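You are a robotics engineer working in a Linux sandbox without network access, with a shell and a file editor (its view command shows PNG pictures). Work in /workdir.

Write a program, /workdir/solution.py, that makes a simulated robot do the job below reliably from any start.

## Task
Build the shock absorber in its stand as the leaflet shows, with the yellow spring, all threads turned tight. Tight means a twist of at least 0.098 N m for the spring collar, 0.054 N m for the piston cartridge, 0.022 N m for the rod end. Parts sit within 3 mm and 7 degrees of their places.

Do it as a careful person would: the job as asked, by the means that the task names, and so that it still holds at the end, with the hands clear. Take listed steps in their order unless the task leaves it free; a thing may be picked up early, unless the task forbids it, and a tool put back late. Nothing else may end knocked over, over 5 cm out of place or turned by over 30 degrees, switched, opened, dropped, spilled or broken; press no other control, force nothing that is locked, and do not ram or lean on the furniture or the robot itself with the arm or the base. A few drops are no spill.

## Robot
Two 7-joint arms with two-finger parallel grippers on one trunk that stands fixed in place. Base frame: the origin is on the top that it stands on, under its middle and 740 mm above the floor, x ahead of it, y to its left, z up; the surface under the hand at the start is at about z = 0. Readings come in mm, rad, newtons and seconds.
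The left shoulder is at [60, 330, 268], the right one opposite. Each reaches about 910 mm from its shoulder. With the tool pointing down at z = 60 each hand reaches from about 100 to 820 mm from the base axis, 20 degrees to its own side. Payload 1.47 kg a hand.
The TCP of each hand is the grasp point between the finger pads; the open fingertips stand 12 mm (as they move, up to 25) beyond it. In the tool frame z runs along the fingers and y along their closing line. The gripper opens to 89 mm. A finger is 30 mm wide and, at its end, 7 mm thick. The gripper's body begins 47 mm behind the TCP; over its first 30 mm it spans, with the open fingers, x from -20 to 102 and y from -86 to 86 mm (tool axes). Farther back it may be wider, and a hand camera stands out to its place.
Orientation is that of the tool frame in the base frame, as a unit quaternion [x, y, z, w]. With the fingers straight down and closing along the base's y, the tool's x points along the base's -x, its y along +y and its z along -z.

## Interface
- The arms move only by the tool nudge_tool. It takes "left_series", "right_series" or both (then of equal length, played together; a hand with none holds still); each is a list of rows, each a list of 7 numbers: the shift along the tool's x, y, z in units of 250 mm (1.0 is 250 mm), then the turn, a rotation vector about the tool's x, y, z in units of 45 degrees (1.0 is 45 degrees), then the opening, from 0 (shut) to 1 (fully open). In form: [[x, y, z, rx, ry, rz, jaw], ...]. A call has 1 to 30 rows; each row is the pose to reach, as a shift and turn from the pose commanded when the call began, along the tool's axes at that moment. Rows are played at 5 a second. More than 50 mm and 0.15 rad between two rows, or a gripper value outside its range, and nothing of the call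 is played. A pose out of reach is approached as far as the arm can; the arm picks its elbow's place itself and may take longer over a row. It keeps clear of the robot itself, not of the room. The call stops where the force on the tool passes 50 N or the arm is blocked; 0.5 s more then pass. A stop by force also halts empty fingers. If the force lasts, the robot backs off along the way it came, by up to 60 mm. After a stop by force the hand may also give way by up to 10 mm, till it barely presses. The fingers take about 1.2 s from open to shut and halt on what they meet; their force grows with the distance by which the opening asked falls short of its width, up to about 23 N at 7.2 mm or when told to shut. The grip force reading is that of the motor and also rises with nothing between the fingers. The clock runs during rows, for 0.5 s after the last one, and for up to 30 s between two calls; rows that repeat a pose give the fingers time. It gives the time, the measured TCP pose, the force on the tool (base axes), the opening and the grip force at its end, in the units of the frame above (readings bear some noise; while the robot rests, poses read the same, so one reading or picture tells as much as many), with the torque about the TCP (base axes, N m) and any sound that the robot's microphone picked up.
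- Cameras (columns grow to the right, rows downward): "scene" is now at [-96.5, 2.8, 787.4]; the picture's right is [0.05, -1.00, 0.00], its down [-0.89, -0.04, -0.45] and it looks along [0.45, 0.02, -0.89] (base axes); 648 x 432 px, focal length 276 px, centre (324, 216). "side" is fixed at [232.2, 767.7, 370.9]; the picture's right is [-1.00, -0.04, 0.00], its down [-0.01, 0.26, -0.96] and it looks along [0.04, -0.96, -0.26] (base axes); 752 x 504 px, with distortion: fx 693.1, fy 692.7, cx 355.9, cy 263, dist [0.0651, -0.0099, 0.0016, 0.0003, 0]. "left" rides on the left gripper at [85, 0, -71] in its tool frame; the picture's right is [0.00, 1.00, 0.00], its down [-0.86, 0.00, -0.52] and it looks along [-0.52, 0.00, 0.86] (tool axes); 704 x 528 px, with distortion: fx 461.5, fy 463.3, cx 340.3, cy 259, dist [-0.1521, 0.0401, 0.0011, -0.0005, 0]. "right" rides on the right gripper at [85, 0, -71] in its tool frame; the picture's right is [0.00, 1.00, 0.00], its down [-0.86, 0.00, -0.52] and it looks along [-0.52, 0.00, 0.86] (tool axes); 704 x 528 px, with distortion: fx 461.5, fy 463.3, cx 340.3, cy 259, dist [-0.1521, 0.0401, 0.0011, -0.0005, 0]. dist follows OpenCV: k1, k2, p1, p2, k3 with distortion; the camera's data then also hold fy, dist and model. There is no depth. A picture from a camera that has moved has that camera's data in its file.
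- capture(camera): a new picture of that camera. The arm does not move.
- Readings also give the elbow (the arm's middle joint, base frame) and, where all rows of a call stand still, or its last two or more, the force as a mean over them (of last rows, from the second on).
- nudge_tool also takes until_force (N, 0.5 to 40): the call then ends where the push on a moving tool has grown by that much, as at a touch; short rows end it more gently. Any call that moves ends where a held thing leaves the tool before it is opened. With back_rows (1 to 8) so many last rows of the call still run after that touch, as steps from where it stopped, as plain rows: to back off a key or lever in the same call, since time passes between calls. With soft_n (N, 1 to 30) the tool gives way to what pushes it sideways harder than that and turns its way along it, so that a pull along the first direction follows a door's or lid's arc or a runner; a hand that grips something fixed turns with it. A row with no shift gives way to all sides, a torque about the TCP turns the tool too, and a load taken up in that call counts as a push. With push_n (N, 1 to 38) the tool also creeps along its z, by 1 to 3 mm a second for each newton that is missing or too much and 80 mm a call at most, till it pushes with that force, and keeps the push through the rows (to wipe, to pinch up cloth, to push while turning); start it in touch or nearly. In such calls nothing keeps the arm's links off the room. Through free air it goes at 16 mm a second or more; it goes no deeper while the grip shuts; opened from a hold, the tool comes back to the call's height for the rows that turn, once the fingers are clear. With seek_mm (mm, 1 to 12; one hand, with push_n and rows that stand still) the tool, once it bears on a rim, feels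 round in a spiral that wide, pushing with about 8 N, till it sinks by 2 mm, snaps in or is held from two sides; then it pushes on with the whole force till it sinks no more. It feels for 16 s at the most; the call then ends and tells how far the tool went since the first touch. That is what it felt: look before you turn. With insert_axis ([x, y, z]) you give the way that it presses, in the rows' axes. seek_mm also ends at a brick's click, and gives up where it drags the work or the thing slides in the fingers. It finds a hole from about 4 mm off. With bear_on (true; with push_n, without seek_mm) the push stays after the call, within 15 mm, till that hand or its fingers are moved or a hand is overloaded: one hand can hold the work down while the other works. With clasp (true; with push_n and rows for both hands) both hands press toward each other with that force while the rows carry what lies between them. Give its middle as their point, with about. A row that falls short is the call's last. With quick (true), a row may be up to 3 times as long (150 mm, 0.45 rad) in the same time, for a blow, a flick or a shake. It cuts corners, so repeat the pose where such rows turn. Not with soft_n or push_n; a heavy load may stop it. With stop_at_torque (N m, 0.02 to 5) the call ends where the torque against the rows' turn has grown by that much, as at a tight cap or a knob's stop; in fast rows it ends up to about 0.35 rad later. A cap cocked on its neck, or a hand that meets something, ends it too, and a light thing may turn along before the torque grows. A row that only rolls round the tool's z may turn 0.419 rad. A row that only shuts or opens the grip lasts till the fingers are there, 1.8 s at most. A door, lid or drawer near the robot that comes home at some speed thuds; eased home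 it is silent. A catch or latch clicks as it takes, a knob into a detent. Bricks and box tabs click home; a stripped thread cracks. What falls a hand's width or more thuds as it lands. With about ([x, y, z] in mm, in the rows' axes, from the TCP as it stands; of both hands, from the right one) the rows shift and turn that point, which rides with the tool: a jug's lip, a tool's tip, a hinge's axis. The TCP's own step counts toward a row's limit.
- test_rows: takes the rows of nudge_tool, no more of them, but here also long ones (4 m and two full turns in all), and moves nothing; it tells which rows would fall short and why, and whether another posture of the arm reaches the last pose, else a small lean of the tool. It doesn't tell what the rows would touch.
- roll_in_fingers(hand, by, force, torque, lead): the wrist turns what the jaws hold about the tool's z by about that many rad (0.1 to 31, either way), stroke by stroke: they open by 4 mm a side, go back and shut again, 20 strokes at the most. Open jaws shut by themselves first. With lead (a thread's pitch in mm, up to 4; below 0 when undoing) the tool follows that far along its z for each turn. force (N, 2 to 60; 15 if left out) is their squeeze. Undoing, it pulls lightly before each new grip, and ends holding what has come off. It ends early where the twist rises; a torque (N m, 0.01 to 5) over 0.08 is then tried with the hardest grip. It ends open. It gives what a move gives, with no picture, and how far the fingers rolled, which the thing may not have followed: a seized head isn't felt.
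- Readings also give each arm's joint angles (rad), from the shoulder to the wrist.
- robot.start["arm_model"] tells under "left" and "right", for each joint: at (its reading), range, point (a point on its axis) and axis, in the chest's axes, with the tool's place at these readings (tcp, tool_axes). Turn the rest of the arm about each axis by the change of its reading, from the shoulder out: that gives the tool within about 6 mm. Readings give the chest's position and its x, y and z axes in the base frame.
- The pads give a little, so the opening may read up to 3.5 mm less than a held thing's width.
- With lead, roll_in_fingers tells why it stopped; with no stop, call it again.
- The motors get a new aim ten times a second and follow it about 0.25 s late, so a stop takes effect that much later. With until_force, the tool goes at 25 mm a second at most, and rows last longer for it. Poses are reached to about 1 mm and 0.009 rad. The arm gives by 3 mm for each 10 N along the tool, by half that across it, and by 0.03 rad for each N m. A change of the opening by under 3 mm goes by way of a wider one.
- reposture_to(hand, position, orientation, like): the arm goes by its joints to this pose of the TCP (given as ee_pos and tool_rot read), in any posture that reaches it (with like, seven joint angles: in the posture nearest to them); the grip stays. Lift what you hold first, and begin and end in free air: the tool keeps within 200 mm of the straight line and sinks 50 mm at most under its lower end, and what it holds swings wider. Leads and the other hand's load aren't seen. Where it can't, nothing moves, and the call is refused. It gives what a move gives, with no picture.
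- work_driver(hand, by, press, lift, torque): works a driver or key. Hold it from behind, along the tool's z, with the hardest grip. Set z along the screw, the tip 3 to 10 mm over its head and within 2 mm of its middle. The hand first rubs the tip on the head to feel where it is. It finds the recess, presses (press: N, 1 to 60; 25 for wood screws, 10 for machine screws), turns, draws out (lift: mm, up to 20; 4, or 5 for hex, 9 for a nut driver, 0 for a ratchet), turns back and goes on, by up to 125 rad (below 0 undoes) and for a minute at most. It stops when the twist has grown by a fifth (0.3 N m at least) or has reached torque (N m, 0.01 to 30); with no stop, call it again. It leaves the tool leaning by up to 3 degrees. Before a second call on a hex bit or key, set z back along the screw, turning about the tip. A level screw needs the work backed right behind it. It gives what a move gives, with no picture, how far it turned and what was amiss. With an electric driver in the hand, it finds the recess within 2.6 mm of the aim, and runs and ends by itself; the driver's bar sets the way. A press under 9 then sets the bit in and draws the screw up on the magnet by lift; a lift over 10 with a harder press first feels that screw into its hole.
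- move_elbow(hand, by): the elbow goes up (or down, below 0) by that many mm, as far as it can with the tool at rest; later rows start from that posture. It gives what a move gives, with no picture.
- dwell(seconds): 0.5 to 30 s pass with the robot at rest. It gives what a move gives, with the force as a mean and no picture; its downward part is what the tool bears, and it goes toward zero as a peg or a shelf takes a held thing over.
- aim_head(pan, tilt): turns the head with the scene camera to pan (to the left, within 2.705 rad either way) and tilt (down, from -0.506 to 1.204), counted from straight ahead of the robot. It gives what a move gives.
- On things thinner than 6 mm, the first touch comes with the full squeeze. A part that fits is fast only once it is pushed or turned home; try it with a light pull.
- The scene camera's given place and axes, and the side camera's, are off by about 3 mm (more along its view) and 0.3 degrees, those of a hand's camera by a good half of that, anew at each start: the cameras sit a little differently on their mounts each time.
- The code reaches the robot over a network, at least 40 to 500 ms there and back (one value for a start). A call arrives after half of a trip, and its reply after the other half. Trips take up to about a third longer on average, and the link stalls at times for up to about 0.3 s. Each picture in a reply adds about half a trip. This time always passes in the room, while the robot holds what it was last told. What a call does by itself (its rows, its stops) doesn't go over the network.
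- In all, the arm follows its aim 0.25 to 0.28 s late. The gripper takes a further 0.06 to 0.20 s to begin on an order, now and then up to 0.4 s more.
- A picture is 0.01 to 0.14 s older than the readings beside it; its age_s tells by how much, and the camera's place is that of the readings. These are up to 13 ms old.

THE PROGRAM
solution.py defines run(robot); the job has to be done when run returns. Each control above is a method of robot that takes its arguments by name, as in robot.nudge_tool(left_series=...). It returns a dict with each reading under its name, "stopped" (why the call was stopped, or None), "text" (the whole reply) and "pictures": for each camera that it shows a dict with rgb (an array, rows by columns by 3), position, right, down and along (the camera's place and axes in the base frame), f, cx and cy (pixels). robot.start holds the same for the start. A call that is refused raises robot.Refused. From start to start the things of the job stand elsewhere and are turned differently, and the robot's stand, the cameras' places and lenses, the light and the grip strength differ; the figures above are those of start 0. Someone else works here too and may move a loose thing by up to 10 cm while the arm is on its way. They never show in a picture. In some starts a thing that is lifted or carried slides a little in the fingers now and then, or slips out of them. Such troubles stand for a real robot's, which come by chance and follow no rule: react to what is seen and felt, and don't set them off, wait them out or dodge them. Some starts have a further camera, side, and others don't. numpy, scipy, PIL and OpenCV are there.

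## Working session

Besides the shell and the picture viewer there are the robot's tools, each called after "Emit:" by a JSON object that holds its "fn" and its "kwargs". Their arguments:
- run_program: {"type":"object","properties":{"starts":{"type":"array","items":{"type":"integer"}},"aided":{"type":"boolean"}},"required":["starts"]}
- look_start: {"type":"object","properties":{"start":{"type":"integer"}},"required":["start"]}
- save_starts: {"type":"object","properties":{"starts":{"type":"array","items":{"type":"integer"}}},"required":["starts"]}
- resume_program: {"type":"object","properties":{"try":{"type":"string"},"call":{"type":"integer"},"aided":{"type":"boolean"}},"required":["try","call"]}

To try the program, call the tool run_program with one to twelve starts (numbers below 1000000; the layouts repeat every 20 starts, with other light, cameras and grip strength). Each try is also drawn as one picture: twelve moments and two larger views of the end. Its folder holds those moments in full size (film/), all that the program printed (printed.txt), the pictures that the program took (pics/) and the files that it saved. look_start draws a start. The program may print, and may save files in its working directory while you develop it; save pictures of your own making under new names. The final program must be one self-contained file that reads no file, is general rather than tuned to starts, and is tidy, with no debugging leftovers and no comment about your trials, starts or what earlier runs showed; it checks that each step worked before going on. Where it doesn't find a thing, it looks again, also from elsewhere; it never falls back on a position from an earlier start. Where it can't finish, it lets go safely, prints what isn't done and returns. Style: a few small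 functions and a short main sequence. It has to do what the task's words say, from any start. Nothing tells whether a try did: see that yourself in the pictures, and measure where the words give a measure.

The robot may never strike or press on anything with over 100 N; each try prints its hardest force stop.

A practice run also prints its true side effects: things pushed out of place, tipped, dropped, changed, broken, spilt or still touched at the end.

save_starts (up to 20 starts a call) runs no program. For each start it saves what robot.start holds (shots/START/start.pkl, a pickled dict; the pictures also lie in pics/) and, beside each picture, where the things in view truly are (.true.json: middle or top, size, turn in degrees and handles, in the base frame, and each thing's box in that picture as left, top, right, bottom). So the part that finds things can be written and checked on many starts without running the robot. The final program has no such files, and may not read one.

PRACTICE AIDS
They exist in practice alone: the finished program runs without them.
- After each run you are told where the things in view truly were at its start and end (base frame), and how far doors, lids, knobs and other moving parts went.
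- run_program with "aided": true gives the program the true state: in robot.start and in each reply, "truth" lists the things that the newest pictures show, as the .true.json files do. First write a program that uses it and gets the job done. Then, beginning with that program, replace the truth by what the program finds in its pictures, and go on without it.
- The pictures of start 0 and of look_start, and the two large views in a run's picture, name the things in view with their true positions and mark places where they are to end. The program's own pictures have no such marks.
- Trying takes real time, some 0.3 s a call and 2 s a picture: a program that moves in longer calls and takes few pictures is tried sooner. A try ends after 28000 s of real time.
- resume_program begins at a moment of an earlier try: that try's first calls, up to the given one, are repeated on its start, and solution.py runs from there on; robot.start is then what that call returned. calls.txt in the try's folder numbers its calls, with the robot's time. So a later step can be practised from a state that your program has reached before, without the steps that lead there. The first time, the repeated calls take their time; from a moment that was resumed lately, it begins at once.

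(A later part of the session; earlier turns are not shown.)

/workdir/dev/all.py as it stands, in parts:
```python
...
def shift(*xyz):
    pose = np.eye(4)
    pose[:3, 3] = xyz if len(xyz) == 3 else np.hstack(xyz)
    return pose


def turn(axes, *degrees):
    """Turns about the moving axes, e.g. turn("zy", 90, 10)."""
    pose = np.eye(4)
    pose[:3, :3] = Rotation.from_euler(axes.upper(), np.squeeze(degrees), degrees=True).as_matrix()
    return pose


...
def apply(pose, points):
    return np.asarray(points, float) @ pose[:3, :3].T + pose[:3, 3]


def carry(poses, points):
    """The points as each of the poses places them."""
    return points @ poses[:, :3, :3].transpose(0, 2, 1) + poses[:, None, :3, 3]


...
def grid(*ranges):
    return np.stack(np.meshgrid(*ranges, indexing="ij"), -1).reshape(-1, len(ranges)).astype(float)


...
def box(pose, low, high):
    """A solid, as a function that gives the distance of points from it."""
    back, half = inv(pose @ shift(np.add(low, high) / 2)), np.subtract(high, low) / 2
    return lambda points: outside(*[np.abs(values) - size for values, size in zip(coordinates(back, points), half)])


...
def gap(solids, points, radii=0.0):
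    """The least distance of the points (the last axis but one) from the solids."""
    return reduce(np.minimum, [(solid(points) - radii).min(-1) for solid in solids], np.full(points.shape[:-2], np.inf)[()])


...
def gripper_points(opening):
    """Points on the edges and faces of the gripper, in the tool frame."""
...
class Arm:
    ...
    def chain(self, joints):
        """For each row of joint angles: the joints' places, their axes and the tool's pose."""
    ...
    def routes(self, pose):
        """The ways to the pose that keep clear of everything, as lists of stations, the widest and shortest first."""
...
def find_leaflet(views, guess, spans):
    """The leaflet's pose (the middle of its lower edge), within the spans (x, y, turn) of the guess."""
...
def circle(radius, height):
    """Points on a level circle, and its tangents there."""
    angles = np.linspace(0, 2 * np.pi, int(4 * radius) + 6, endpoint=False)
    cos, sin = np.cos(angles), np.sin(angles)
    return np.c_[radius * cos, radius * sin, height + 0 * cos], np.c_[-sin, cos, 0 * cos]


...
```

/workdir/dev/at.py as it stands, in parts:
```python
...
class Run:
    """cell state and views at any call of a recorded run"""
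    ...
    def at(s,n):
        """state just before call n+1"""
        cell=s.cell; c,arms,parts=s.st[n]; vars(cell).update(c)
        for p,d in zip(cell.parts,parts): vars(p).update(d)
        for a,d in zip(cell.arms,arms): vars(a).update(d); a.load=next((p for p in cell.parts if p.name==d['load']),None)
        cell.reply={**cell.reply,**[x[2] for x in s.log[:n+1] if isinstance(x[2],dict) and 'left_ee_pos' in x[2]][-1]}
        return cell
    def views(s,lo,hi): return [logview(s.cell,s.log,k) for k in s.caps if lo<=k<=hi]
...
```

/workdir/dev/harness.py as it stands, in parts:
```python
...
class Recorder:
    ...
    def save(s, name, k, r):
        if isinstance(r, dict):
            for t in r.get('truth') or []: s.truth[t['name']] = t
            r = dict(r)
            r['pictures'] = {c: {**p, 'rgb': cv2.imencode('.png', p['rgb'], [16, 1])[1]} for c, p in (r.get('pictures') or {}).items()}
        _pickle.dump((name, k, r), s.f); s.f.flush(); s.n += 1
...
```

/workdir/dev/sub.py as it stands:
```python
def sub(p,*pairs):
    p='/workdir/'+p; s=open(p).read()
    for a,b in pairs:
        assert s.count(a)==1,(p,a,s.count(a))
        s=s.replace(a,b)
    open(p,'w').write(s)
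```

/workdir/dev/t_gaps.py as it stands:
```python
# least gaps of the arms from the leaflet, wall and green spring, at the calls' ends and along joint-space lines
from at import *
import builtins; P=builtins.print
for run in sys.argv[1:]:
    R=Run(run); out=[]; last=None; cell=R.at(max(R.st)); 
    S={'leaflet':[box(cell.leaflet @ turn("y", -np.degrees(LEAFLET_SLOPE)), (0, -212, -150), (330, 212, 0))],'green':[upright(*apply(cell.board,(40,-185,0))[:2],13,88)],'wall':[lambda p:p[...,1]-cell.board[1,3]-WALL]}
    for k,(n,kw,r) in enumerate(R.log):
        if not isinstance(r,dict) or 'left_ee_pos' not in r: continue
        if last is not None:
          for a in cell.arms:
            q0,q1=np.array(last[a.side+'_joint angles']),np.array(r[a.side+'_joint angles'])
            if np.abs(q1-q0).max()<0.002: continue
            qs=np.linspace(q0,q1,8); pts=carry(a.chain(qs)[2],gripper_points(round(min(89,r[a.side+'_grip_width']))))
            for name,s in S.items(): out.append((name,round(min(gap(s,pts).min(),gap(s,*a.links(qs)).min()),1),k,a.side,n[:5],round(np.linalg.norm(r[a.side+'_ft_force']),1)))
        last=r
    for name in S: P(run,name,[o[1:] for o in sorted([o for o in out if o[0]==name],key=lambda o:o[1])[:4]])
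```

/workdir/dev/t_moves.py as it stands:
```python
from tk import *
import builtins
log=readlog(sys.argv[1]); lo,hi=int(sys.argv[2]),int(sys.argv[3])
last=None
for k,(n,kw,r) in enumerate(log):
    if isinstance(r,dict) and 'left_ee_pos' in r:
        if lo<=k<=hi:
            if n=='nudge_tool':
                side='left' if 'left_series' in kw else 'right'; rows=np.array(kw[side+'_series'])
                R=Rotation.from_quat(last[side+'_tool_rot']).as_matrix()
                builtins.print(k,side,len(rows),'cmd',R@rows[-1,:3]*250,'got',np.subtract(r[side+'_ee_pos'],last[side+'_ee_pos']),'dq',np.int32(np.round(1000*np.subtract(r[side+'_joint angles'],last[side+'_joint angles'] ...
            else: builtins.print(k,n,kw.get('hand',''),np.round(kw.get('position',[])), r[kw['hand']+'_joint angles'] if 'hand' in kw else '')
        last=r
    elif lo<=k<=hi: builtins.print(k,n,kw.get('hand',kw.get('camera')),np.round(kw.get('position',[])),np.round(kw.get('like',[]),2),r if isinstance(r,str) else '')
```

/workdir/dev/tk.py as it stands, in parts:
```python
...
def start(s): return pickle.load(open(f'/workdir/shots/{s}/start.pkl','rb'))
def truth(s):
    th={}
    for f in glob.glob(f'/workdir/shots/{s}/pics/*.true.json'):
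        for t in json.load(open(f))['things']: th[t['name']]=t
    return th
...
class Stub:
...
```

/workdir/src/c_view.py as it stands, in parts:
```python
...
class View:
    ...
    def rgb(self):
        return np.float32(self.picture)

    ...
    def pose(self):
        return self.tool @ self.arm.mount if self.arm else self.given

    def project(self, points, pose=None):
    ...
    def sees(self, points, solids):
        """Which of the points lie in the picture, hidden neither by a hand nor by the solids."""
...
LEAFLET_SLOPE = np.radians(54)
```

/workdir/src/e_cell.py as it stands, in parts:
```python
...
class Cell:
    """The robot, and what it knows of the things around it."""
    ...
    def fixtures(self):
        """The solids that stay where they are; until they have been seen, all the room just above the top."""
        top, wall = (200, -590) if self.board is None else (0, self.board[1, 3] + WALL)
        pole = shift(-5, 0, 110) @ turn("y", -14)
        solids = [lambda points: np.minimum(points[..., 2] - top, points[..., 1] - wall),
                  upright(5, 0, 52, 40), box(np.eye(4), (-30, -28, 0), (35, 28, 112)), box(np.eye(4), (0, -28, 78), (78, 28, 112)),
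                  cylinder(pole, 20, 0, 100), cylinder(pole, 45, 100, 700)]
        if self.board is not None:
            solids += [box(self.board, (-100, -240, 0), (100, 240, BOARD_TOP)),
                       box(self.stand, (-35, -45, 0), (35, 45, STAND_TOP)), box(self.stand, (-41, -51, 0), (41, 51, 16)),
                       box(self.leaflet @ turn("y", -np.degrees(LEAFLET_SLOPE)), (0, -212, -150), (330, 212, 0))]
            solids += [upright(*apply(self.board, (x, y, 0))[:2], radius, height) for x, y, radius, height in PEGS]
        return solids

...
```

View /workdir/dev/m.png

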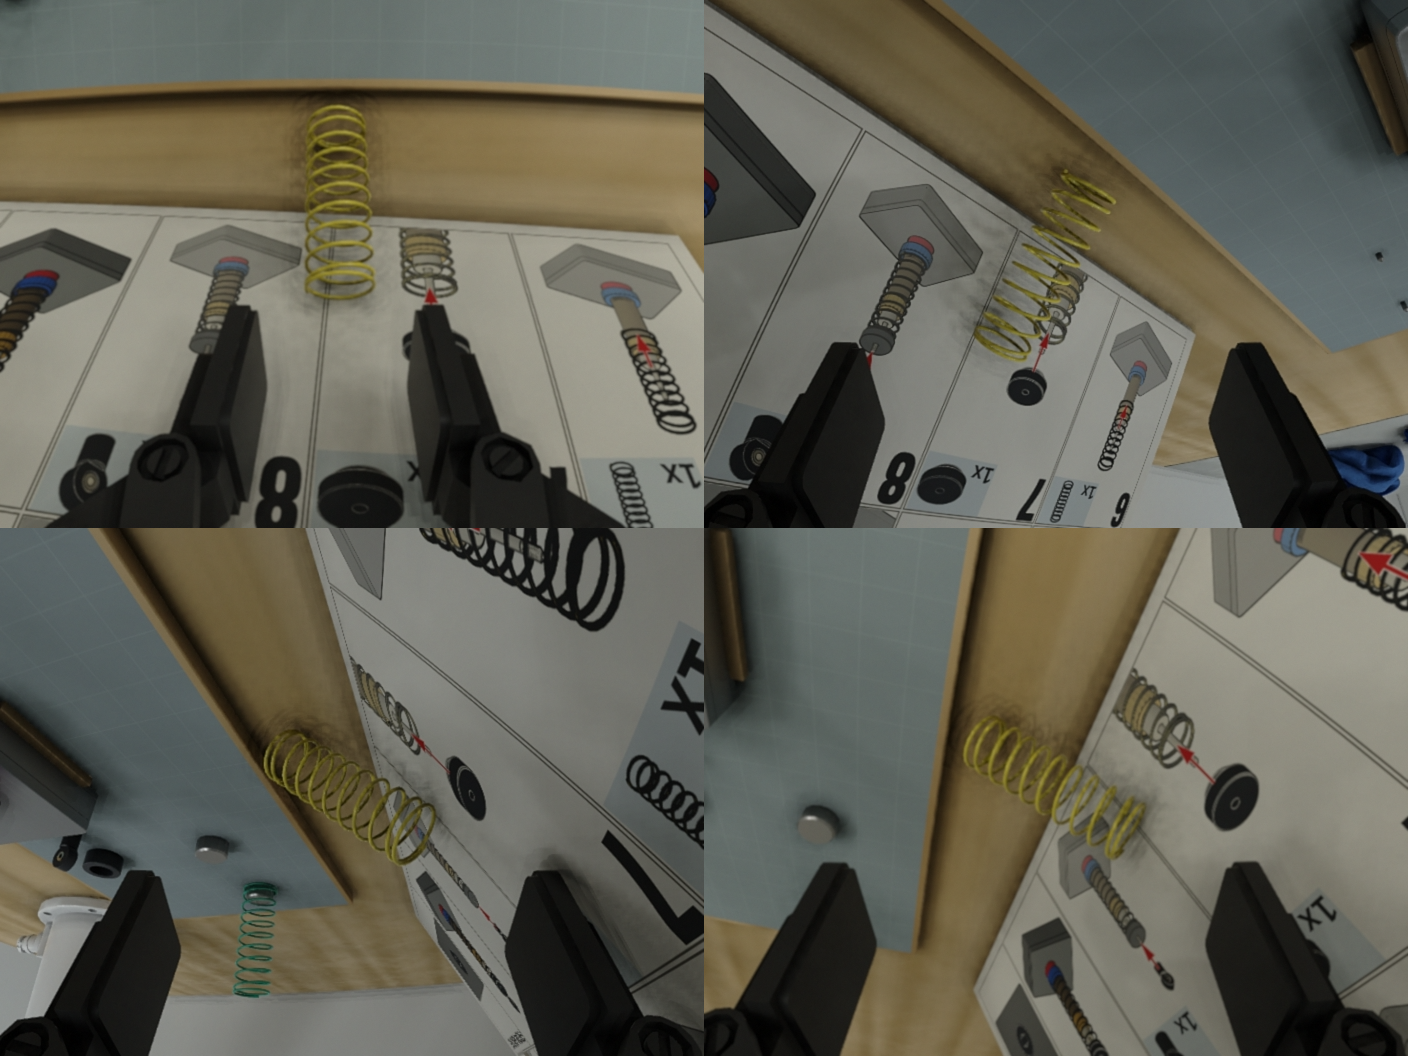

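View /workdir/runs/025_start32/film.png

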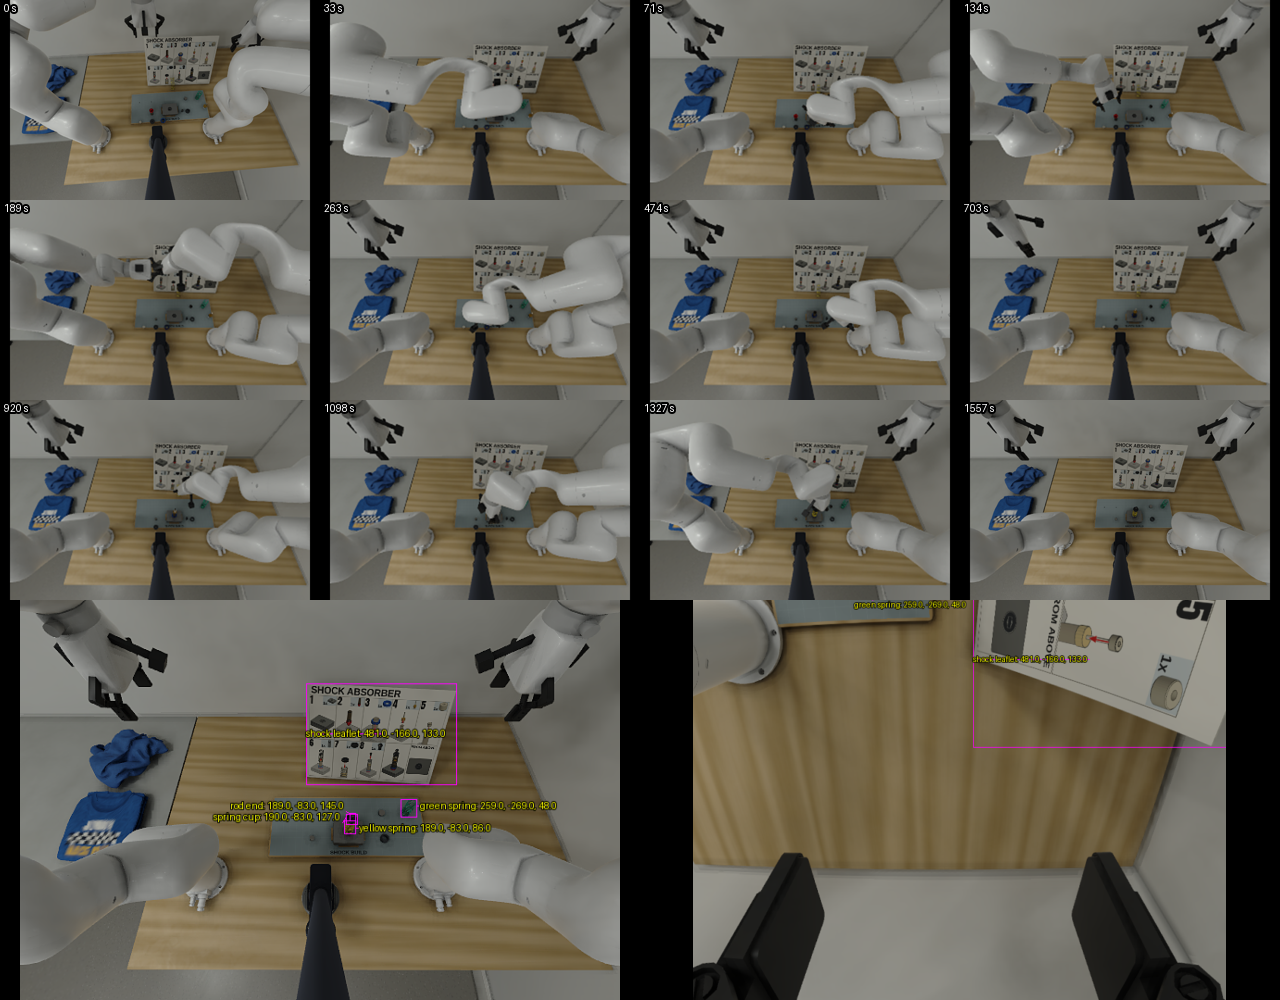

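```bash
cd /workdir/dev; python - <<'EOF'
from at import *
import builtins, glob; P=builtins.print
R=Run('025_start32')
for n in list(range(318,333))+[352,353,374,375,396,397]:
    r=R.log[n][2]; P(n,R.log[n][0],r.get('right_ee_pos'),r.get('right_ft_force'),r.get('right_mean force'),r.get('right_torque'))
last=None
for k,(n,kw,r) in enumerate(R.log):
    if isinstance(r,dict):
        for t in r.get('truth') or []:
            if 'leaflet' in t['name'] and (t['centre'],t['yaw'])!=last: last=(t['centre'],t['yaw']); P(k,last)
EOF
cat t_chg.py
```

```text
318 reposture_to [340.1, -379.6, 399.8] [0.2, -0.8, 0.2] None [0.02, 0.02, 0.01]
319 nudge_tool [340.0, -379.6, 399.8] [-0.1, -0.7, -0.7] [0.11, 0.02, -0.09] [-0.02, 0.0, 0.02]
320 reposture_to [403.2, -115.9, 124.2] [0.0, -0.4, -1.1] None [-0.01, 0.03, 0.01]
321 nudge_tool [403.1, -116.5, 124.8] [0.0, -0.6, -0.7] [-0.19, 0.33, 0.21] [-0.02, -0.01, 0.01]
322 capture None None None None
323 nudge_tool [401.4, -115.7, 118.2] [-0.8, 0.4, 0.3] None [-0.03, -0.19, 0.01]
324 nudge_tool [397.3, -117.6, 107.3] [-1.5, 1.5, 5.3] None [-0.11, -0.51, 0.01]
325 nudge_tool [397.0, -118.3, 102.4] [0.1, -0.3, 0.9] None [0.01, 0.01, 0.02]
326 nudge_tool [396.0, -118.2, 99.9] [-1.3, -0.4, 0.3] None [0.0, -0.06, -0.04]
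327 nudge_tool [394.7, -117.7, 97.8] [-0.5, 0.2, 0.5] None [-0.02, -0.03, 0.03]
328 nudge_tool [393.6, -116.8, 93.5] [-1.3, 0.0, 1.7] None [-0.01, -0.12, 0.01]
329 nudge_tool [393.9, -117.5, 93.9] [-1.5, 0.6, 1.3] [-1.29, 0.38, 1.74] [-0.04, -0.24, 0.05]
330 nudge_tool [393.9, -117.6, 93.9] [-0.6, 0.3, 1.8] [-1.41, 0.75, 1.89] [-0.08, -0.25, 0.03]
331 nudge_tool [393.7, -117.7, 93.8] [-1.3, -0.5, 0.0] [-0.64, 0.0, 0.61] [-0.02, -0.07, -0.05]
332 nudge_tool [411.1, -115.5, 151.5] [-0.6, -0.1, 1.0] None [0.0, -0.02, -0.01]
352 nudge_tool [356.5, -120.8, 58.6] [-0.3, 0.3, 0.2] None [0.02, -0.07, -0.03]
353 nudge_tool [355.7, -120.5, 58.7] [-0.5, 0.0, -0.5] [-0.14, 0.01, 0.07] [0.0, 0.02, 0.01]
374 nudge_tool [347.8, -117.2, 42.6] [-0.6, -0.7, 0.1] None [0.01, -0.05, 0.0]
375 nudge_tool [347.8, -117.2, 42.6] [-0.2, -0.4, 0.3] [0.02, -0.07, 0.14] [-0.03, -0.06, 0.0]
396 nudge_tool [343.3, -122.2, 40.3] [0.1, 0.5, -0.3] None [0.0, 0.02, -0.02]
397 nudge_tool [343.3, -122.3, 40.4] [-0.1, 0.5, 0.4] [0.06, -0.18, 0.12] [0.01, 0.0, 0.01]
0 ([467.0, -168.0, 133.0], -92.0)
112 ([468.0, -168.0, 133.0], -92.0)
320 ([470.0, -167.0, 133.0], -92.0)
325 ([474.0, -167.0, 133.0], -93.0)
329 ([475.0, -167.0, 133.0], -93.0)
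352 ([476.0, -167.0, 133.0], -93.0)
423 ([481.0, -166.0, 133.0], -94.0)
# when did things move (aided runs)
from tk import *
for run in sys.argv[2:]:
    log=readlog(run); last={}
    for k,(n,kw,r) in enumerate(log):
        if isinstance(r,dict):
            for t in r.get('truth') or []:
                if any(t['name'].startswith(w) for w in sys.argv[1].split(',')):
                    key=(tuple(t['centre']),round(t['yaw']),t['tilt'])
                    if t['name'] in last and last[t['name']][1]!=key: print(run,t['name'],last[t['name']],'->',k,key)
                    last[t['name']]=(k,key)
    print(run,list(last))
```

```bash
cd /workdir/dev; sed -n 120,191p ../src/c_view.py; python - <<'EOF'
from at import *
import builtins, glob; P=builtins.print
R=Run('025_start32'); cell=R.at(300)
ims=[]
vs=R.views(0,75)
def draw(v,slopes):
    im=np.ascontiguousarray(v.rgb.astype(np.uint8))
    for s,col in slopes:
        s=np.radians(s)
        for y in(-210,210):
            u=np.linspace(0,265/np.sin(s),30); p=apply(cell.leaflet,np.c_[u*np.cos(s),y+0*u,u*np.sin(s)])
            for q in v.project(p):
                if np.isfinite(q).all() and abs(q).max()<2000: cv2.circle(im,(int(q[0]),int(q[1])),2,col,-1)
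    return im
sel=[]
for v in vs:
    p=apply(cell.leaflet,grid([0,40,80,120],[-210,210],[0])); p[:,2]=np.repeat([0,70,140,210],2)
    n=v.sees(p,[]).sum(); sel.append((n,v.k,v))
sel.sort(key=lambda t:-t[0]); P([(a,b) for a,b,_ in sel])
save('m.png',[draw(v,[(54,(255,0,0)),(60,(0,255,0)),(65,(0,0,255))]) for _,_,v in sel[:4]],2)
EOF
```

```text
def read_pixels(image, pixels):
    flat = np.float32(pixels).reshape(-1, 2)
    padded = np.resize(flat, (len(flat) // 1000 + 1, 1000, 2))
    values = cv2.remap(image, padded, None, cv2.INTER_LINEAR, borderValue=[np.nan] * 4)
    return values.reshape(-1, *image.shape[2:])[:len(flat)].reshape(*pixels.shape[:-1], *image.shape[2:])


def image_slopes(image):
    """How fast each channel changes from column to column, and from row to row."""
    soft = cv2.GaussianBlur(image, (0, 0), 0.6)
    return [np.atleast_3d(cv2.Scharr(soft, cv2.CV_32F, *way) / 32) for way in ((1, 0), (0, 1))]


def warmth(rgb):
    """High on the wooden top, low on the board's mat and on paper, whatever the brightness."""
    soft = cv2.GaussianBlur(rgb, (0, 0), 0.8) + 4
    return np.log(soft[..., 0] / soft[..., 2])


def level_pose(x, y, degrees):
    return shift(x, y, 0) @ turn("z", degrees)


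def find_outline(views, inner, outer, guess, spans, steps):
    """The level pose (x, y, turn) at which the points inner look cool and the points outer look like wood."""
    maps = [np.where(view.fingers > 0, np.nan, warmth(view.rgb)) for view in views]
    points = np.stack([inner, outer])
    best = np.array(guess, float)
    for step in steps:
        trials = best + grid(*[np.arange(-s, s + 1e-6, d) for s, d in zip(spans, step)])
        scores = []
        for chunk in np.array_split(trials, len(trials) // 400 + 1):
            turned = np.einsum("nij,abj->nabi", Rotation.from_euler("z", chunk[:, 2:], degrees=True).as_matrix(), points)
            turned[..., :2] += chunk[:, None, None, :2]
            steps_up = [np.diff(view.sample(image, turned), axis=1)[:, 0] for view, image in zip(views, maps)]
            scores.append(np.nan_to_num(np.clip(steps_up, -0.7, 0.7)).mean((0, 2)))
        scores = np.hstack(scores)
        best, spans = trials[scores.argmax()], np.array(step) * 1.5
    return best, scores.max()


def find_board(view):
    """The board's pose (its middle, on the top) from a picture of the whole top."""
    def rim(grow):
        x, y = 96 + grow, 236 + grow
        return np.vstack([grid([-x, x], np.linspace(-220, 220, 23), [BOARD_TOP]), grid(np.linspace(-80, 80, 12), [-y, y], [BOARD_TOP])])
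    rough, _ = find_outline([view], rim(-14), rim(18), (330, 0, 0), (220, 300, 30), [(14, 14, 5)])
    best, score = find_outline([view], rim(-4), rim(4), rough, (15, 15, 5), [(3, 3, 1), (0.7, 0.7, 0.2)])
    return level_pose(*best) if score > 0.2 else None


def leaflet_point(across, up):
    return np.stack(np.broadcast_arrays(up * np.cos(LEAFLET_SLOPE), across, up * np.sin(LEAFLET_SLOPE)), -1)


def find_leaflet(views, guess, spans):
    """The leaflet's pose (the middle of its lower edge), within the spans (x, y, turn) of the guess."""
    def rim(grow):
        ups = np.linspace(15, 150, 10)
        return np.vstack([leaflet_point(np.linspace(-195, 195, 24), -grow),
                          leaflet_point(210 + grow, ups), leaflet_point(-210 - grow, ups)])
    start = (*guess[:2, 3], np.degrees(np.arctan2(guess[1, 0], guess[0, 0])))
    rough, _ = find_outline(views, rim(-12), rim(12), start, spans, [(10, 10, 3)])
    best, score = find_outline(views, rim(-4), rim(5), rough, (15, 15, 4), [(3, 3, 1), (1, 1, 0.3)])
    return level_pose(*best) if score > 0.2 / len(views) else None


BOARD_TOP = 9.0
LEAFLET_SLOPE = np.radians(54)
Traceback (most recent call last):
  File "<stdin>", line 18, in <module>
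  File "/workdir/dev/all.py", line 392, in sees
    near = [solid for solid in [*solids, *self.other_hand] if solid(sight).min() < reach]
                                          ^^^^^^^^^^^^^^^
AttributeError: 'View' object has no attribute 'other_hand'
```

```bash
cd /workdir/dev; sed -n 1,120p ../src/c_view.py; python - <<'EOF'
from at import *
import builtins, glob; P=builtins.print
R=Run('025_start32'); cell=R.at(300)
ims=[]
vs=R.views(0,75)+R.views(305,345)
def draw(v,slopes):
    im=np.ascontiguousarray(v.rgb.astype(np.uint8))
    for s,col in slopes:
        s=np.radians(s)
        for y in(-210,210):
            u=np.linspace(0,265/np.sin(s),30); p=apply(cell.leaflet,np.c_[u*np.cos(s),y+0*u,u*np.sin(s)])
            for q in v.project(p):
                if np.isfinite(q).all() and abs(q).max()<2000: cv2.circle(im,(int(q[0]),int(q[1])),2,col,-1)
    return im
sel=[]
for v in vs[1:]:
    p=apply(cell.leaflet,grid([0,40,80,120],[-210,210],[0])); p[:,2]=np.repeat([0,70,140,210],2)
    n=v.sees(p,[]).sum(); sel.append((n,v.k,v))
sel.sort(key=lambda t:-t[0]); P([(a,b) for a,b,_ in sel])
save('m.png',[draw(v,[(54,(255,0,0)),(60,(0,255,0)),(65,(0,0,255))]) for _,_,v in sel[:3]+[(0,0,vs[0])]],2)
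EOF
```

```text
# ---------------------------------------------------------------- pictures

class View:
    """A picture and the camera that took it."""

    def __init__(self, picture, arm=None):
        self.picture = picture["rgb"]
        self.focal = np.array([picture["f"], picture.get("fy", picture["f"])])
        self.centre = np.array([picture["cx"], picture["cy"]])
        self.dist = np.array(picture.get("dist", np.zeros(5)), float)
        self.arm = arm
        if arm:
            self.tool, self.opening = arm.pose, float(arm.read("grip_width"))
            self.fingers = self.outline(apply(self.tool, grid(*zip(*b))) for b in gripper_boxes(self.opening)[:6])
            self.other_hand = arm.cell.other(arm).solids()
        else:
            self.given = shift(picture["position"])
            self.given[:3, :3] = np.transpose([picture["right"], picture["down"], picture["along"]])
            self.fingers = self.outline([])

    @property
    def rgb(self):
        return np.float32(self.picture)

    @property
    def pose(self):
        return self.tool @ self.arm.mount if self.arm else self.given

    def project(self, points, pose=None):
        pose = self.pose if pose is None else pose
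        p = (points - pose[:3, 3]) @ pose[:3, :3]
        x, y = np.moveaxis(np.clip(p[..., :2] / np.maximum(p[..., 2:], 1), -1.5, 1.5), -1, 0)
        k1, k2, p1, p2, k3 = self.dist
        r = x * x + y * y
        bend = 1 + r * (k1 + r * (k2 + r * k3))
        flat = [x * bend + 2 * p1 * x * y + p2 * (r + 2 * x * x), y * bend + 2 * p2 * x * y + p1 * (r + 2 * y * y)]
        return np.stack(flat, -1) * self.focal + self.centre

    def rays(self, pixels):
        matrix = np.array([[self.focal[0], 0, self.centre[0]], [0, self.focal[1], self.centre[1]], [0, 0, 1]])
        flat = cv2.undistortPoints(np.reshape(pixels, (-1, 1, 2)).astype(float), matrix, self.dist)[:, 0]
        rays = np.c_[flat, np.ones(len(flat))] @ self.pose[:3, :3].T
        return rays / np.linalg.norm(rays, axis=1, keepdims=True)

    def on_level(self, pixels, height):
        """Where the pixels' rays meet the level plane at that height."""
        rays, eye = self.rays(pixels), self.pose[:3, 3]
        return eye + rays * ((height - eye[2]) / np.minimum(rays[:, 2], -0.02))[:, None]

    def outline(self, clouds):
        """A mask of the pixels that the convex hulls of the point clouds cover."""
        mask = np.zeros(self.picture.shape[:2], np.uint8)
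        for cloud in clouds:
            cv2.fillConvexPoly(mask, cv2.convexHull(np.int32(self.project(cloud) * 8)), 1, shift=3)
        return mask.astype(np.float32)

    def sample(self, image, points):
        """The image's values at the points; NaN outside of the picture."""
        return read_pixels(image, self.project(points))

    def sees(self, points, solids):
        """Which of the points lie in the picture, hidden neither by a hand nor by the solids."""
        seen = self.sample(self.fingers, points) == 0
        ways = self.pose[:3, 3] - points
        lengths = np.linalg.norm(ways, axis=1)
        middle = points.mean(0)
        sight = np.linspace(middle, self.pose[:3, 3], 60)
        reach = np.linalg.norm(points - middle, axis=1).max() + 5
        near = [solid for solid in [*solids, *self.other_hand] if solid(sight).min() < reach]
        gone, pending = np.full(len(points), 0.5), np.flatnonzero(seen)
        while near and len(pending):
            room = gap(near, (points + ways * (gone / lengths)[:, None])[pending, None])
            seen[pending[room < -0.1]] = False
            gone[pending] += np.maximum(room, 0.5 + 0.04 * gone[pending])
            pending = pending[seen[pending] & (gone[pending] < lengths[pending])]
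        return seen

    @lru_cache(6)
    def slopes(self):
        return image_slopes(np.log(self.rgb + 25))

    def on_mat(self):
        """A mask of the pixels that show the board."""
        rows, columns = [range(2, size, 4) for size in self.fingers.shape]
        spots = apply(inv(self.arm.cell.board), self.on_level(grid(rows, columns)[:, ::-1], BOARD_TOP))
        return cv2.resize(np.float32((np.abs(spots[:, :2]) < (97, 237)).all(1)).reshape(len(rows), -1), self.fingers.shape[::-1])

    @lru_cache(22)
    def colour(self, name):
        """How well each pixel shows that colour, judged against the colour of the board's mat; NaN on the fingers."""
        red, green, blue = cv2.split(np.log((cv2.GaussianBlur(self.rgb, (0, 0), 0.7) + 6) / np.float32(self.arm.mat + 6)))
        ruddy, sunny = red - green, green - blue
        if name == "red":
            shown = ramp(ruddy - np.maximum(sunny, 0), 0.4, 0.8)
        elif name == "blue":
            shown = ramp(ruddy, -0.2, -0.4) * ramp(sunny, -0.15, -0.3)
        elif name == "gold":
            shown = ramp(sunny, 0.5, 0.7) * ramp(ruddy, 0.15, 0.25) * ramp(ruddy, 0.7, 0.5)
        elif name == "yellow":
            shown = filled(np.uint8((sunny - 1.3 * ruddy > 0.22) & (ruddy > 0) & (green > -1.6)), 30)
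        else:
            odd = ramp(sunny, 0.22, 0.15) * np.maximum(1 - self.on_mat(), ramp(ruddy + sunny, 0.05, 0.12))
            dark = ramp(green + 0.8 * sunny.clip(0, 0.3), -0.45, -0.7)
            plain = ramp(ruddy, 0.45, 0.35) * ramp(ruddy, -0.3, -0.2) * ramp(sunny, -0.25, -0.15)
            shown = np.maximum(odd * (1 - dark), 0.7 * dark) if name == "pale" else np.maximum(dark, odd * ramp(green, 0.8, -0.3))
            shown = cv2.morphologyEx(plain * shown, cv2.MORPH_OPEN, np.ones((3, 3)))
        return np.where(cv2.dilate(self.fingers, np.ones((7, 7))) > 0, np.nan, shown)


def ramp(values, zero, one):
    return np.clip((values - zero) / (one - zero), 0, 1)


def filled(mask, radius):
    """The mask with the gaps closed into which no disc of that radius fits."""
    free = cv2.distanceTransform(np.pad(1 - mask, radius + 2, constant_values=1), cv2.DIST_L2, cv2.DIST_MASK_PRECISE) > radius
    depth = cv2.distanceTransform(np.uint8(~free), cv2.DIST_L2, cv2.DIST_MASK_PRECISE)
    return np.clip(depth - radius + 0.5, 0, 1)[radius + 2:-radius - 2, radius + 2:-radius - 2]

[(2, 20), (2, 32), (2, 50), (2, 60), (2, 314), (2, 317), (1, 26), (1, 29), (1, 36), (1, 56), (1, 63), (1, 74), (1, 311), (1, 322), (1, 337), (1, 341), (1, 345), (0, 7), (0, 10), (0, 13), (0, 16), (0, 23), (0, 40), (0, 43), (0, 46), (0, 53), (0, 68), (0, 71), (0, 307)]
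```

View /workdir/dev/m.png

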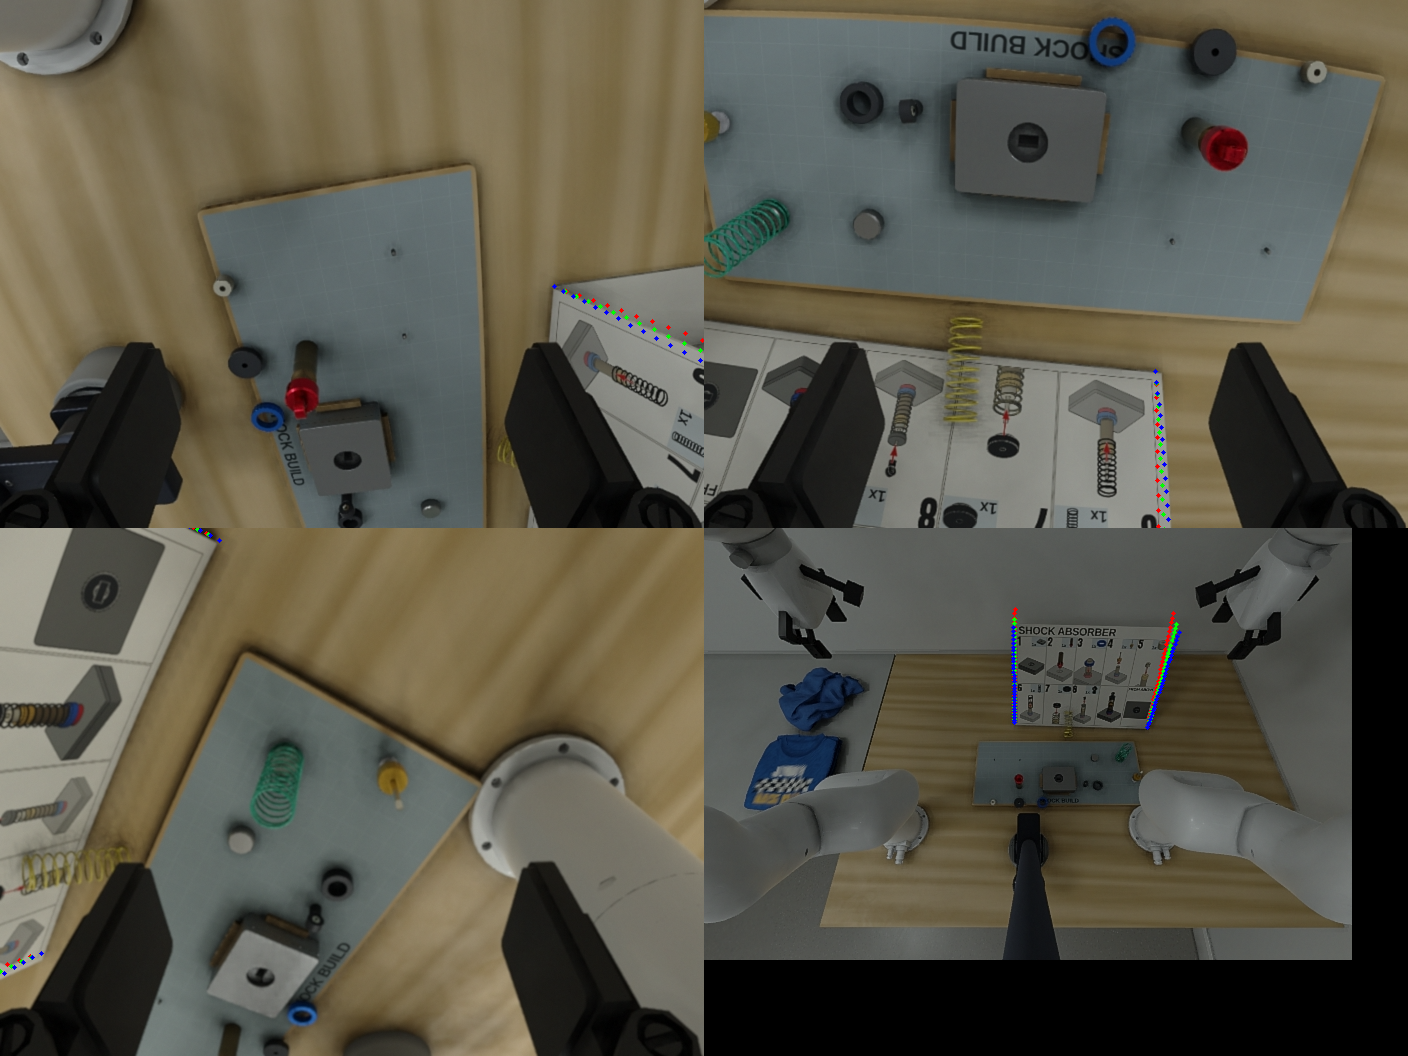

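```bash
cd /workdir; cat dev/fake.py | head -70; cat dev/t6.py | head -20; python - <<'EOF'
import sys; sys.path.insert(0,'dev')
from sub import sub
sub('src/c_view.py',('np.radians(54)','np.radians(62)'))
sub('src/e_cell.py',('(0, -212, -150), (330, 212, 0))','(0, -212, -175), (302, 212, 1))'))
EOF
cd dev; sed -i 's/(0, -212, -150), (330, 212, 0))/(0, -212, -175), (302, 212, 1))/' t_gaps.py
cat > t_park.py <<'EOF'
from tk import *
import builtins; P=builtins.print
for n in range(20):
    s=start(n); T=truth(n); cell=Cell(Stub(s)); t=T['shock leaflet']
    L=shift(*t['centre'][:2],0)@turn('z',t['yaw']+90)@shift(-96.5,0,0)
    S=[box(L @ turn("y", -np.degrees(LEAFLET_SLOPE)), (0, -212, -175), (302, 212, 1))]
    out=[]
    for a in cell.arms:
        route=next(a.routes(a.rest)); qs=[a.joints]+[j for _,j in route]
        path=np.vstack([np.linspace(p,q,40) for p,q in zip(qs,qs[1:])])
        pts=carry(a.chain(path)[2],gripper_points(89))
        g=gap(S,pts)
        out.append((a.side,a.pose[:3,3].round().tolist(),len(route),round(g[0]),round(g.min()),round(pts[...,2].min())))
    P(n,L[:2,3].round(),out)
EOF
OMP_NUM_THREADS=1 python t_park.py
```

```text
# kinematic stand-in robot for planner checks
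from tk import *
class Fake:
    class Refused(Exception): pass
    def __init__(s,n):
        s.start=start(n); s.r=dict(s.start); s.t=0; s.verbose=True
    def setpose(s,h,P):
        s.r[h+'_ee_pos']=P[:3,3].tolist(); s.r[h+'_tool_rot']=Rotation.from_matrix(P[:3,:3]).as_quat().tolist()
    def reposture_to(s,hand,position,orientation,like):
        d=np.abs(np.array(like)-s.r[hand+'_joint angles']).max(); s.t+=d/.5+.7
        if s.verbose: print('   go',hand,np.round(position),np.round(like,1),round(d,1))
        s.r[hand+'_ee_pos']=position; s.r[hand+'_tool_rot']=orientation; s.r[hand+'_joint angles']=like; s.r['clock']=s.t; return dict(s.r)
    def nudge_tool(s,left_series=None,right_series=None,**k):
        h='left' if left_series else 'right'; row=np.array((left_series or right_series)[-1])
        P=shift(s.r[h+'_ee_pos'])@swing(Rotation.from_quat(s.r[h+'_tool_rot']).as_rotvec())@shift(row[:3]*250)@swing(row[3:6]*np.pi/4)
        s.setpose(h,P); s.r[h+'_grip_width']=row[6]*89; s.t+=1
        arm=[a for a in s.cell.arms if a.side==h][0]; s.r[h+'_joint angles']=arm.refine(P[None],np.array([s.r[h+'_joint angles']]),0,12)[0][0].tolist()
        return dict(s.r)
    def aim_head(s,**k): return dict(s.r)
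    def capture(s,camera): return dict(s.r)
from tk import *
import os
def gather(n): return [d for d in sorted(glob.glob(f'/workdir/runs/0[01][019]_start{n}'))if d.split('/')[-1][:3] in('009','010','011') and os.path.exists(d+'/log.pkl')][-1].split('/')[-1]
if __name__=='__main__':
  for n in [int(a) for a in sys.argv[1:]]:
    log=readlog(gather(n)); cell=logcell(log); vs=logviews(cell,log); th=logtruth(log); t=time.time()
    cell.board=find_board(vs[0]); cell.leaflet=find_leaflet(vs[0],cell.board); cell.stand=cell.board@STAND_PLACE
    S,_=fit(StandTop([]),cell.stand,vs[5:10:4],cell.stand,[6,6,0,0,0,1.5]); cell.stand=S; cell.board=S@inv(STAND_PLACE)
    sg,m=calibrate(cell,vs[1:]); r=np.array([v.project(np.zeros(3)) for v,i,p in sg])
    es=[inv(CAMERA_MOUNT)@a.mount for a in cell.arms]
    S2,sh=fit(StandTop([]),S,vs[1:],S,[2,2,0,0,0,1.5])
    per=np.array([fit(StandTop([]),S2,[v],S2,[1,1,0,0,0,1])[0][:2,3]-S2[:2,3] for v in vs[1:5]+vs[10:14]])
    S3,_=fit(StandTop([]),S2,vs[1:],S2,[2,2,2,2,2,1.5])
    print(n,len(sg),'first',S[:2,3]-th['shock stand']['centre'][:2],'stand',S2[:2,3]-th['shock stand']['centre'][:2],'yaw %.2f'%np.degrees(np.arctan2(S2[1,0],S2[0,0])),'sh %.2f'%sh,'z %.2f'%S3[2,3],'per',per.std(0),np.abs(per).max().round(2),[np.r_[e[:3,3],Rotation.from_matrix(e[:3,:3]).as_rotvec()*250].round(1).tolist() for e in es],'%.1fs'%(time.time()-t))
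0 [ 511. -139.] [('left', [344.0, 186.0, 351.0], 1, 312, 309, 339), ('right', [439.0, -147.0, 286.0], 1, 174, 174, 274)]
1 [ 500. -167.] [('left', [380.0, 94.0, 288.0], 1, 208, 198, 276), ('right', [449.0, -349.0, 299.0], 1, 174, 174, 288)]
2 [ 501. -104.] [('left', [447.0, 121.0, 278.0], 1, 182, 182, 267), ('right', [392.0, -246.0, 275.0], 1, 178, 178, 263)]
3 [368. -90.] [('left', [392.0, 486.0, 314.0], 1, 304, 267, 302), ('right', [388.0, 53.0, 337.0], 1, 114, 96, 325)]
4 [ 499. -224.] [('left', [348.0, 179.0, 353.0], 1, 265, 265, 341), ('right', [355.0, -165.0, 356.0], 1, 252, 245, 345)]
5 [451. -52.] [('left', [463.0, -10.0, 278.0], 1, 99, 96, 266), ('right', [351.0, -408.0, 346.0], 1, 233, 227, 334)]
6 [506. -91.] [('left', [455.0, 229.0, 252.0], 1, 136, 136, 240), ('right', [437.0, -151.0, 278.0], 1, 171, 171, 265)]
7 [448.   6.] [('left', [401.0, 231.0, 261.0], 1, 113, 109, 249), ('right', [459.0, -63.0, 253.0], 1, 93, 93, 241)]
8 [465. 147.] [('left', [344.0, 310.0, 342.0], 1, 251, 251, 330), ('right', [462.0, -27.0, 303.0], 1, 119, 113, 292)]
9 [512. -64.] [('left', [400.0, 233.0, 293.0], 1, 253, 253, 281), ('right', [358.0, -159.0, 336.0], 1, 249, 219, 323)]
10 [509. -57.] [('left', [426.0, 322.0, 278.0], 1, 264, 264, 265), ('right', [380.0, -96.0, 289.0], 1, 209, 179, 277)]
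11 [436. -88.] [('left', [382.0, 86.0, 308.0], 1, 181, 168, 296), ('right', [457.0, -262.0, 258.0], 1, 66, 66, 246)]
12 [ 371. -165.] [('left', [463.0, -3.0, 349.0], 1, 79, 79, 336), ('right', [401.0, -411.0, 360.0], 1, 120, 120, 349)]
13 [462.  14.] [('left', [375.0, 272.0, 343.0], 1, 182, 182, 331), ('right', [457.0, -76.0, 274.0], 1, 120, 120, 262)]
14 [ 505. -114.] [('left', [442.0, 137.0, 286.0], 1, 151, 149, 274), ('right', [354.0, -168.0, 357.0], 1, 281, 266, 345)]
15 [516. -37.] [('left', [469.0, 225.0, 293.0], 1, 197, 197, 280), ('right', [350.0, -176.0, 356.0], 1, 256, 226, 343)]
16 [453. -97.] [('left', [372.0, 123.0, 303.0], 1, 172, 150, 291), ('right', [343.0, -190.0, 340.0], 1, 242, 231, 328)]
17 [378. 115.] [('left', [476.0, 442.0, 258.0], 1, 60, 60, 246), ('right', [385.0, -70.0, 320.0], 1, 121, 101, 308)]
18 [ 494. -144.] [('left', [378.0, 103.0, 349.0], 1, 240, 225, 337), ('right', [422.0, -189.0, 254.0], 1, 163, 163, 242)]
19 [ 486. -113.] [('left', [462.0, -23.0, 294.0], 1, 143, 139, 283), ('right', [400.0, -332.0, 282.0], 1, 171, 171, 270)]
```

```bash
cd /workdir/dev; python - <<'EOF'
from at import *
import builtins, glob; P=builtins.print
for run in sorted(glob.glob('../runs/025_*')):
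    R=Run(run.split('/')[-1]); cell=R.at(200); T=R.truth(5); t=T['shock leaflet']
    L=shift(*t['centre'][:2],0)@turn('z',t['yaw']+90)@shift(-96.5,0,0)
    s=R.log[0][2]
    v=R.views(0,6)[0]; first=find_leaflet([v], cell.board @ shift(200, 0, 0), (90, 200, 30))
    second=find_leaflet(R.views(7,80), first, (20,20,3))
    f=lambda X: (X[:2,3]-L[:2,3]).round(1).tolist()+[round(np.degrees(np.arctan2(X[1,0],X[0,0]))-t['yaw']-90,1)]
    P(run,s['left_ee_pos'],s['right_ee_pos'],L[:2,3],'old',f(cell.leaflet),'first',f(first),'second',second is not None and f(second))
EOF
OMP_NUM_THREADS=1 python t_moves.py 025_start37 0 6;  OMP_NUM_THREADS=1 python t_gaps.py 025_start37 025_start32 025_start3 025_start31
```

```text
../runs/025_start14 [442.0, 137.3, 285.9] [353.8, -167.8, 357.2] [ 505.03 -114.09] old [4.4, 3.1, -0.3] first [-3.6, -2.4, 0.0] second [4.9, 0.1, -0.4]
../runs/025_start16 [371.8, 123.1, 303.1] [342.6, -189.5, 340.4] [453.44 -97.43] old [4.2, 4.0, 0.0] first [2.3, -1.0, 0.3] second [3.8, 0.5, 0.2]
../runs/025_start26 [391.0, 247.7, 323.9] [381.2, -89.7, 331.5] [505.87 -92.41] old [4.1, -2.1, 0.1] first [2.5, 0.6, -0.1] second [5.0, -0.9, 0.2]
../runs/025_start28 [441.0, 293.4, 268.9] [554.4, -31.8, 277.4] [464.56 147.37] old [2.7, -3.3, 0.4] first [-2.9, -2.2, 0.2] second [1.6, 0.3, 0.2]
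../runs/025_start3 [392.4, 486.2, 313.9] [387.9, 53.4, 337.3] [367.56 -90.37] old [2.4, -0.6, 0.7] first [5.9, -0.1, 0.3] second [2.4, -1.6, 0.3]
../runs/025_start31 [431.4, 167.5, 278.1] [414.0, -206.5, 276.0] [435.87 -87.59] old [4.8, -5.9, 0.1] first [6.8, 1.5, 0.4] second [4.3, 0.0, 0.1]
../runs/025_start32 [462.2, 22.2, 343.4] [424.3, -480.3, 252.9] [ 370.56 -164.63] old [2.1, -2.6, -0.3] first [-5.0, -0.6, 0.0] second [2.5, -2.1, 0.0]
../runs/025_start35 [411.1, 212.7, 281.2] [416.7, -201.8, 253.9] [515.61 -36.94] old [4.4, -0.3, 0.4] first [2.9, 0.8, 0.4] second [3.4, 0.3, 0.1]
../runs/025_start37 [391.4, 247.2, 315.6] [574.4, -54.9, 258.8] [377.51 114.68] old [5.2, 1.8, 0.0] first [5.0, -1.4, -0.1] second [4.5, 0.1, 0.2]
../runs/025_start39 [529.9, 57.4, 346.3] [469.5, -382.9, 297.4] [ 485.03 -112.91] old [5.4, -5.3, 0.3] first [0.6, -1.2, 0.7] second [5.1, -1.7, 0.1]
0 start  [] 
1 reposture_to left [340. 380. 400.] [-0.093, -0.611, -0.052, 2.087, -0.031, 1.665, -1.707]
2 reposture_to right [ 340. -380.  400.] [-0.101, -0.613, -0.044, 2.089, -0.03, 1.663, -1.71]
3 aim_head  [] 
4 capture scene [] [] 
5 reposture_to left [ 94.  90. 141.] [1.515, -0.785, -0.045, 2.951, -0.11, 0.939, -2.117]
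6 left 2 cmd [ 0. -0.  0.] got [0. 0. 0.] dq [0 0 0 0 0 0 0] Fz 0.2 
025_start37 leaflet [(-12.3, 646, 'left', 'nudge', 0.8), (-12.3, 648, 'left', 'nudge', 0.5), (-11.4, 634, 'left', 'repos', 0.6), (-7.2, 112, 'right', 'repos', 0.3)]
025_start37 green [(12.1, 159, 'right', 'nudge', 0.8), (12.2, 156, 'right', 'nudge', 1.2), (21.9, 152, 'right', 'nudge', 1.0), (21.9, 154, 'right', 'nudge', 1.2)]
025_start37 wall [(1.3, 391, 'right', 'nudge', 0.7), (1.3, 392, 'right', 'repos', 0.3), (17.2, 358, 'right', 'nudge', 0.8), (17.2, 359, 'right', 'repos', 0.6)]
025_start32 leaflet [(-18.1, 339, 'right', 'repos', 1.0), (-16.7, 309, 'left', 'repos', 0.5), (-16.7, 310, 'left', 'nudge', 0.4), (-16.5, 396, 'right', 'nudge', 0.6)]
025_start32 green [(4.9, 215, 'left', 'nudge', 0.9), (4.9, 217, 'left', 'nudge', 1.2), (16.0, 195, 'right', 'repos', 0.2), (16.0, 196, 'right', 'nudge', 0.8)]
025_start32 wall [(85.9, 54, 'right', 'repos', 0.1), (99.0, 203, 'right', 'repos', 1.3), (99.0, 204, 'right', 'nudge', 1.4), (99.0, 206, 'right', 'repos', 0.3)]
025_start3 leaflet [(-15.7, 369, 'right', 'nudge', 0.5), (-15.7, 370, 'right', 'nudge', 1.0), (-15.3, 371, 'right', 'repos', 0.6), (-14.0, 114, 'left', 'repos', 0.7)]
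025_start3 green [(22.2, 284, 'left', 'repos', 1.1), (22.7, 287, 'left', 'repos', 1.2), (24.7, 332, 'right', 'repos', 1.2), (24.7, 336, 'right', 'repos', 0.9)]
025_start3 wall [(33.4, 393, 'right', 'nudge', 1.0), (33.4, 396, 'right', 'repos', 0.8), (33.8, 392, 'right', 'repos', 0.5), (43.5, 378, 'right', 'repos', 1.3)]
025_start31 leaflet [(-1.8, 465, 'left', 'repos', 0.7), (-1.1, 523, 'right', 'repos', 0.8), (-0.8, 468, 'left', 'repos', 0.7), (0.6, 524, 'right', 'nudge', 0.8)]
025_start31 green [(30.4, 469, 'left', 'repos', 1.4), (30.4, 470, 'left', 'nudge', 0.4), (30.5, 472, 'left', 'repos', 0.5), (48.2, 212, 'right', 'repos', 0.6)]
025_start31 wall [(90.2, 53, 'right', 'repos', 0.6), (106.3, 51, 'right', 'nudge', 0.1), (106.6, 50, 'right', 'repos', 0.6), (121.9, 161, 'right', 'repos', 0.7)]
```

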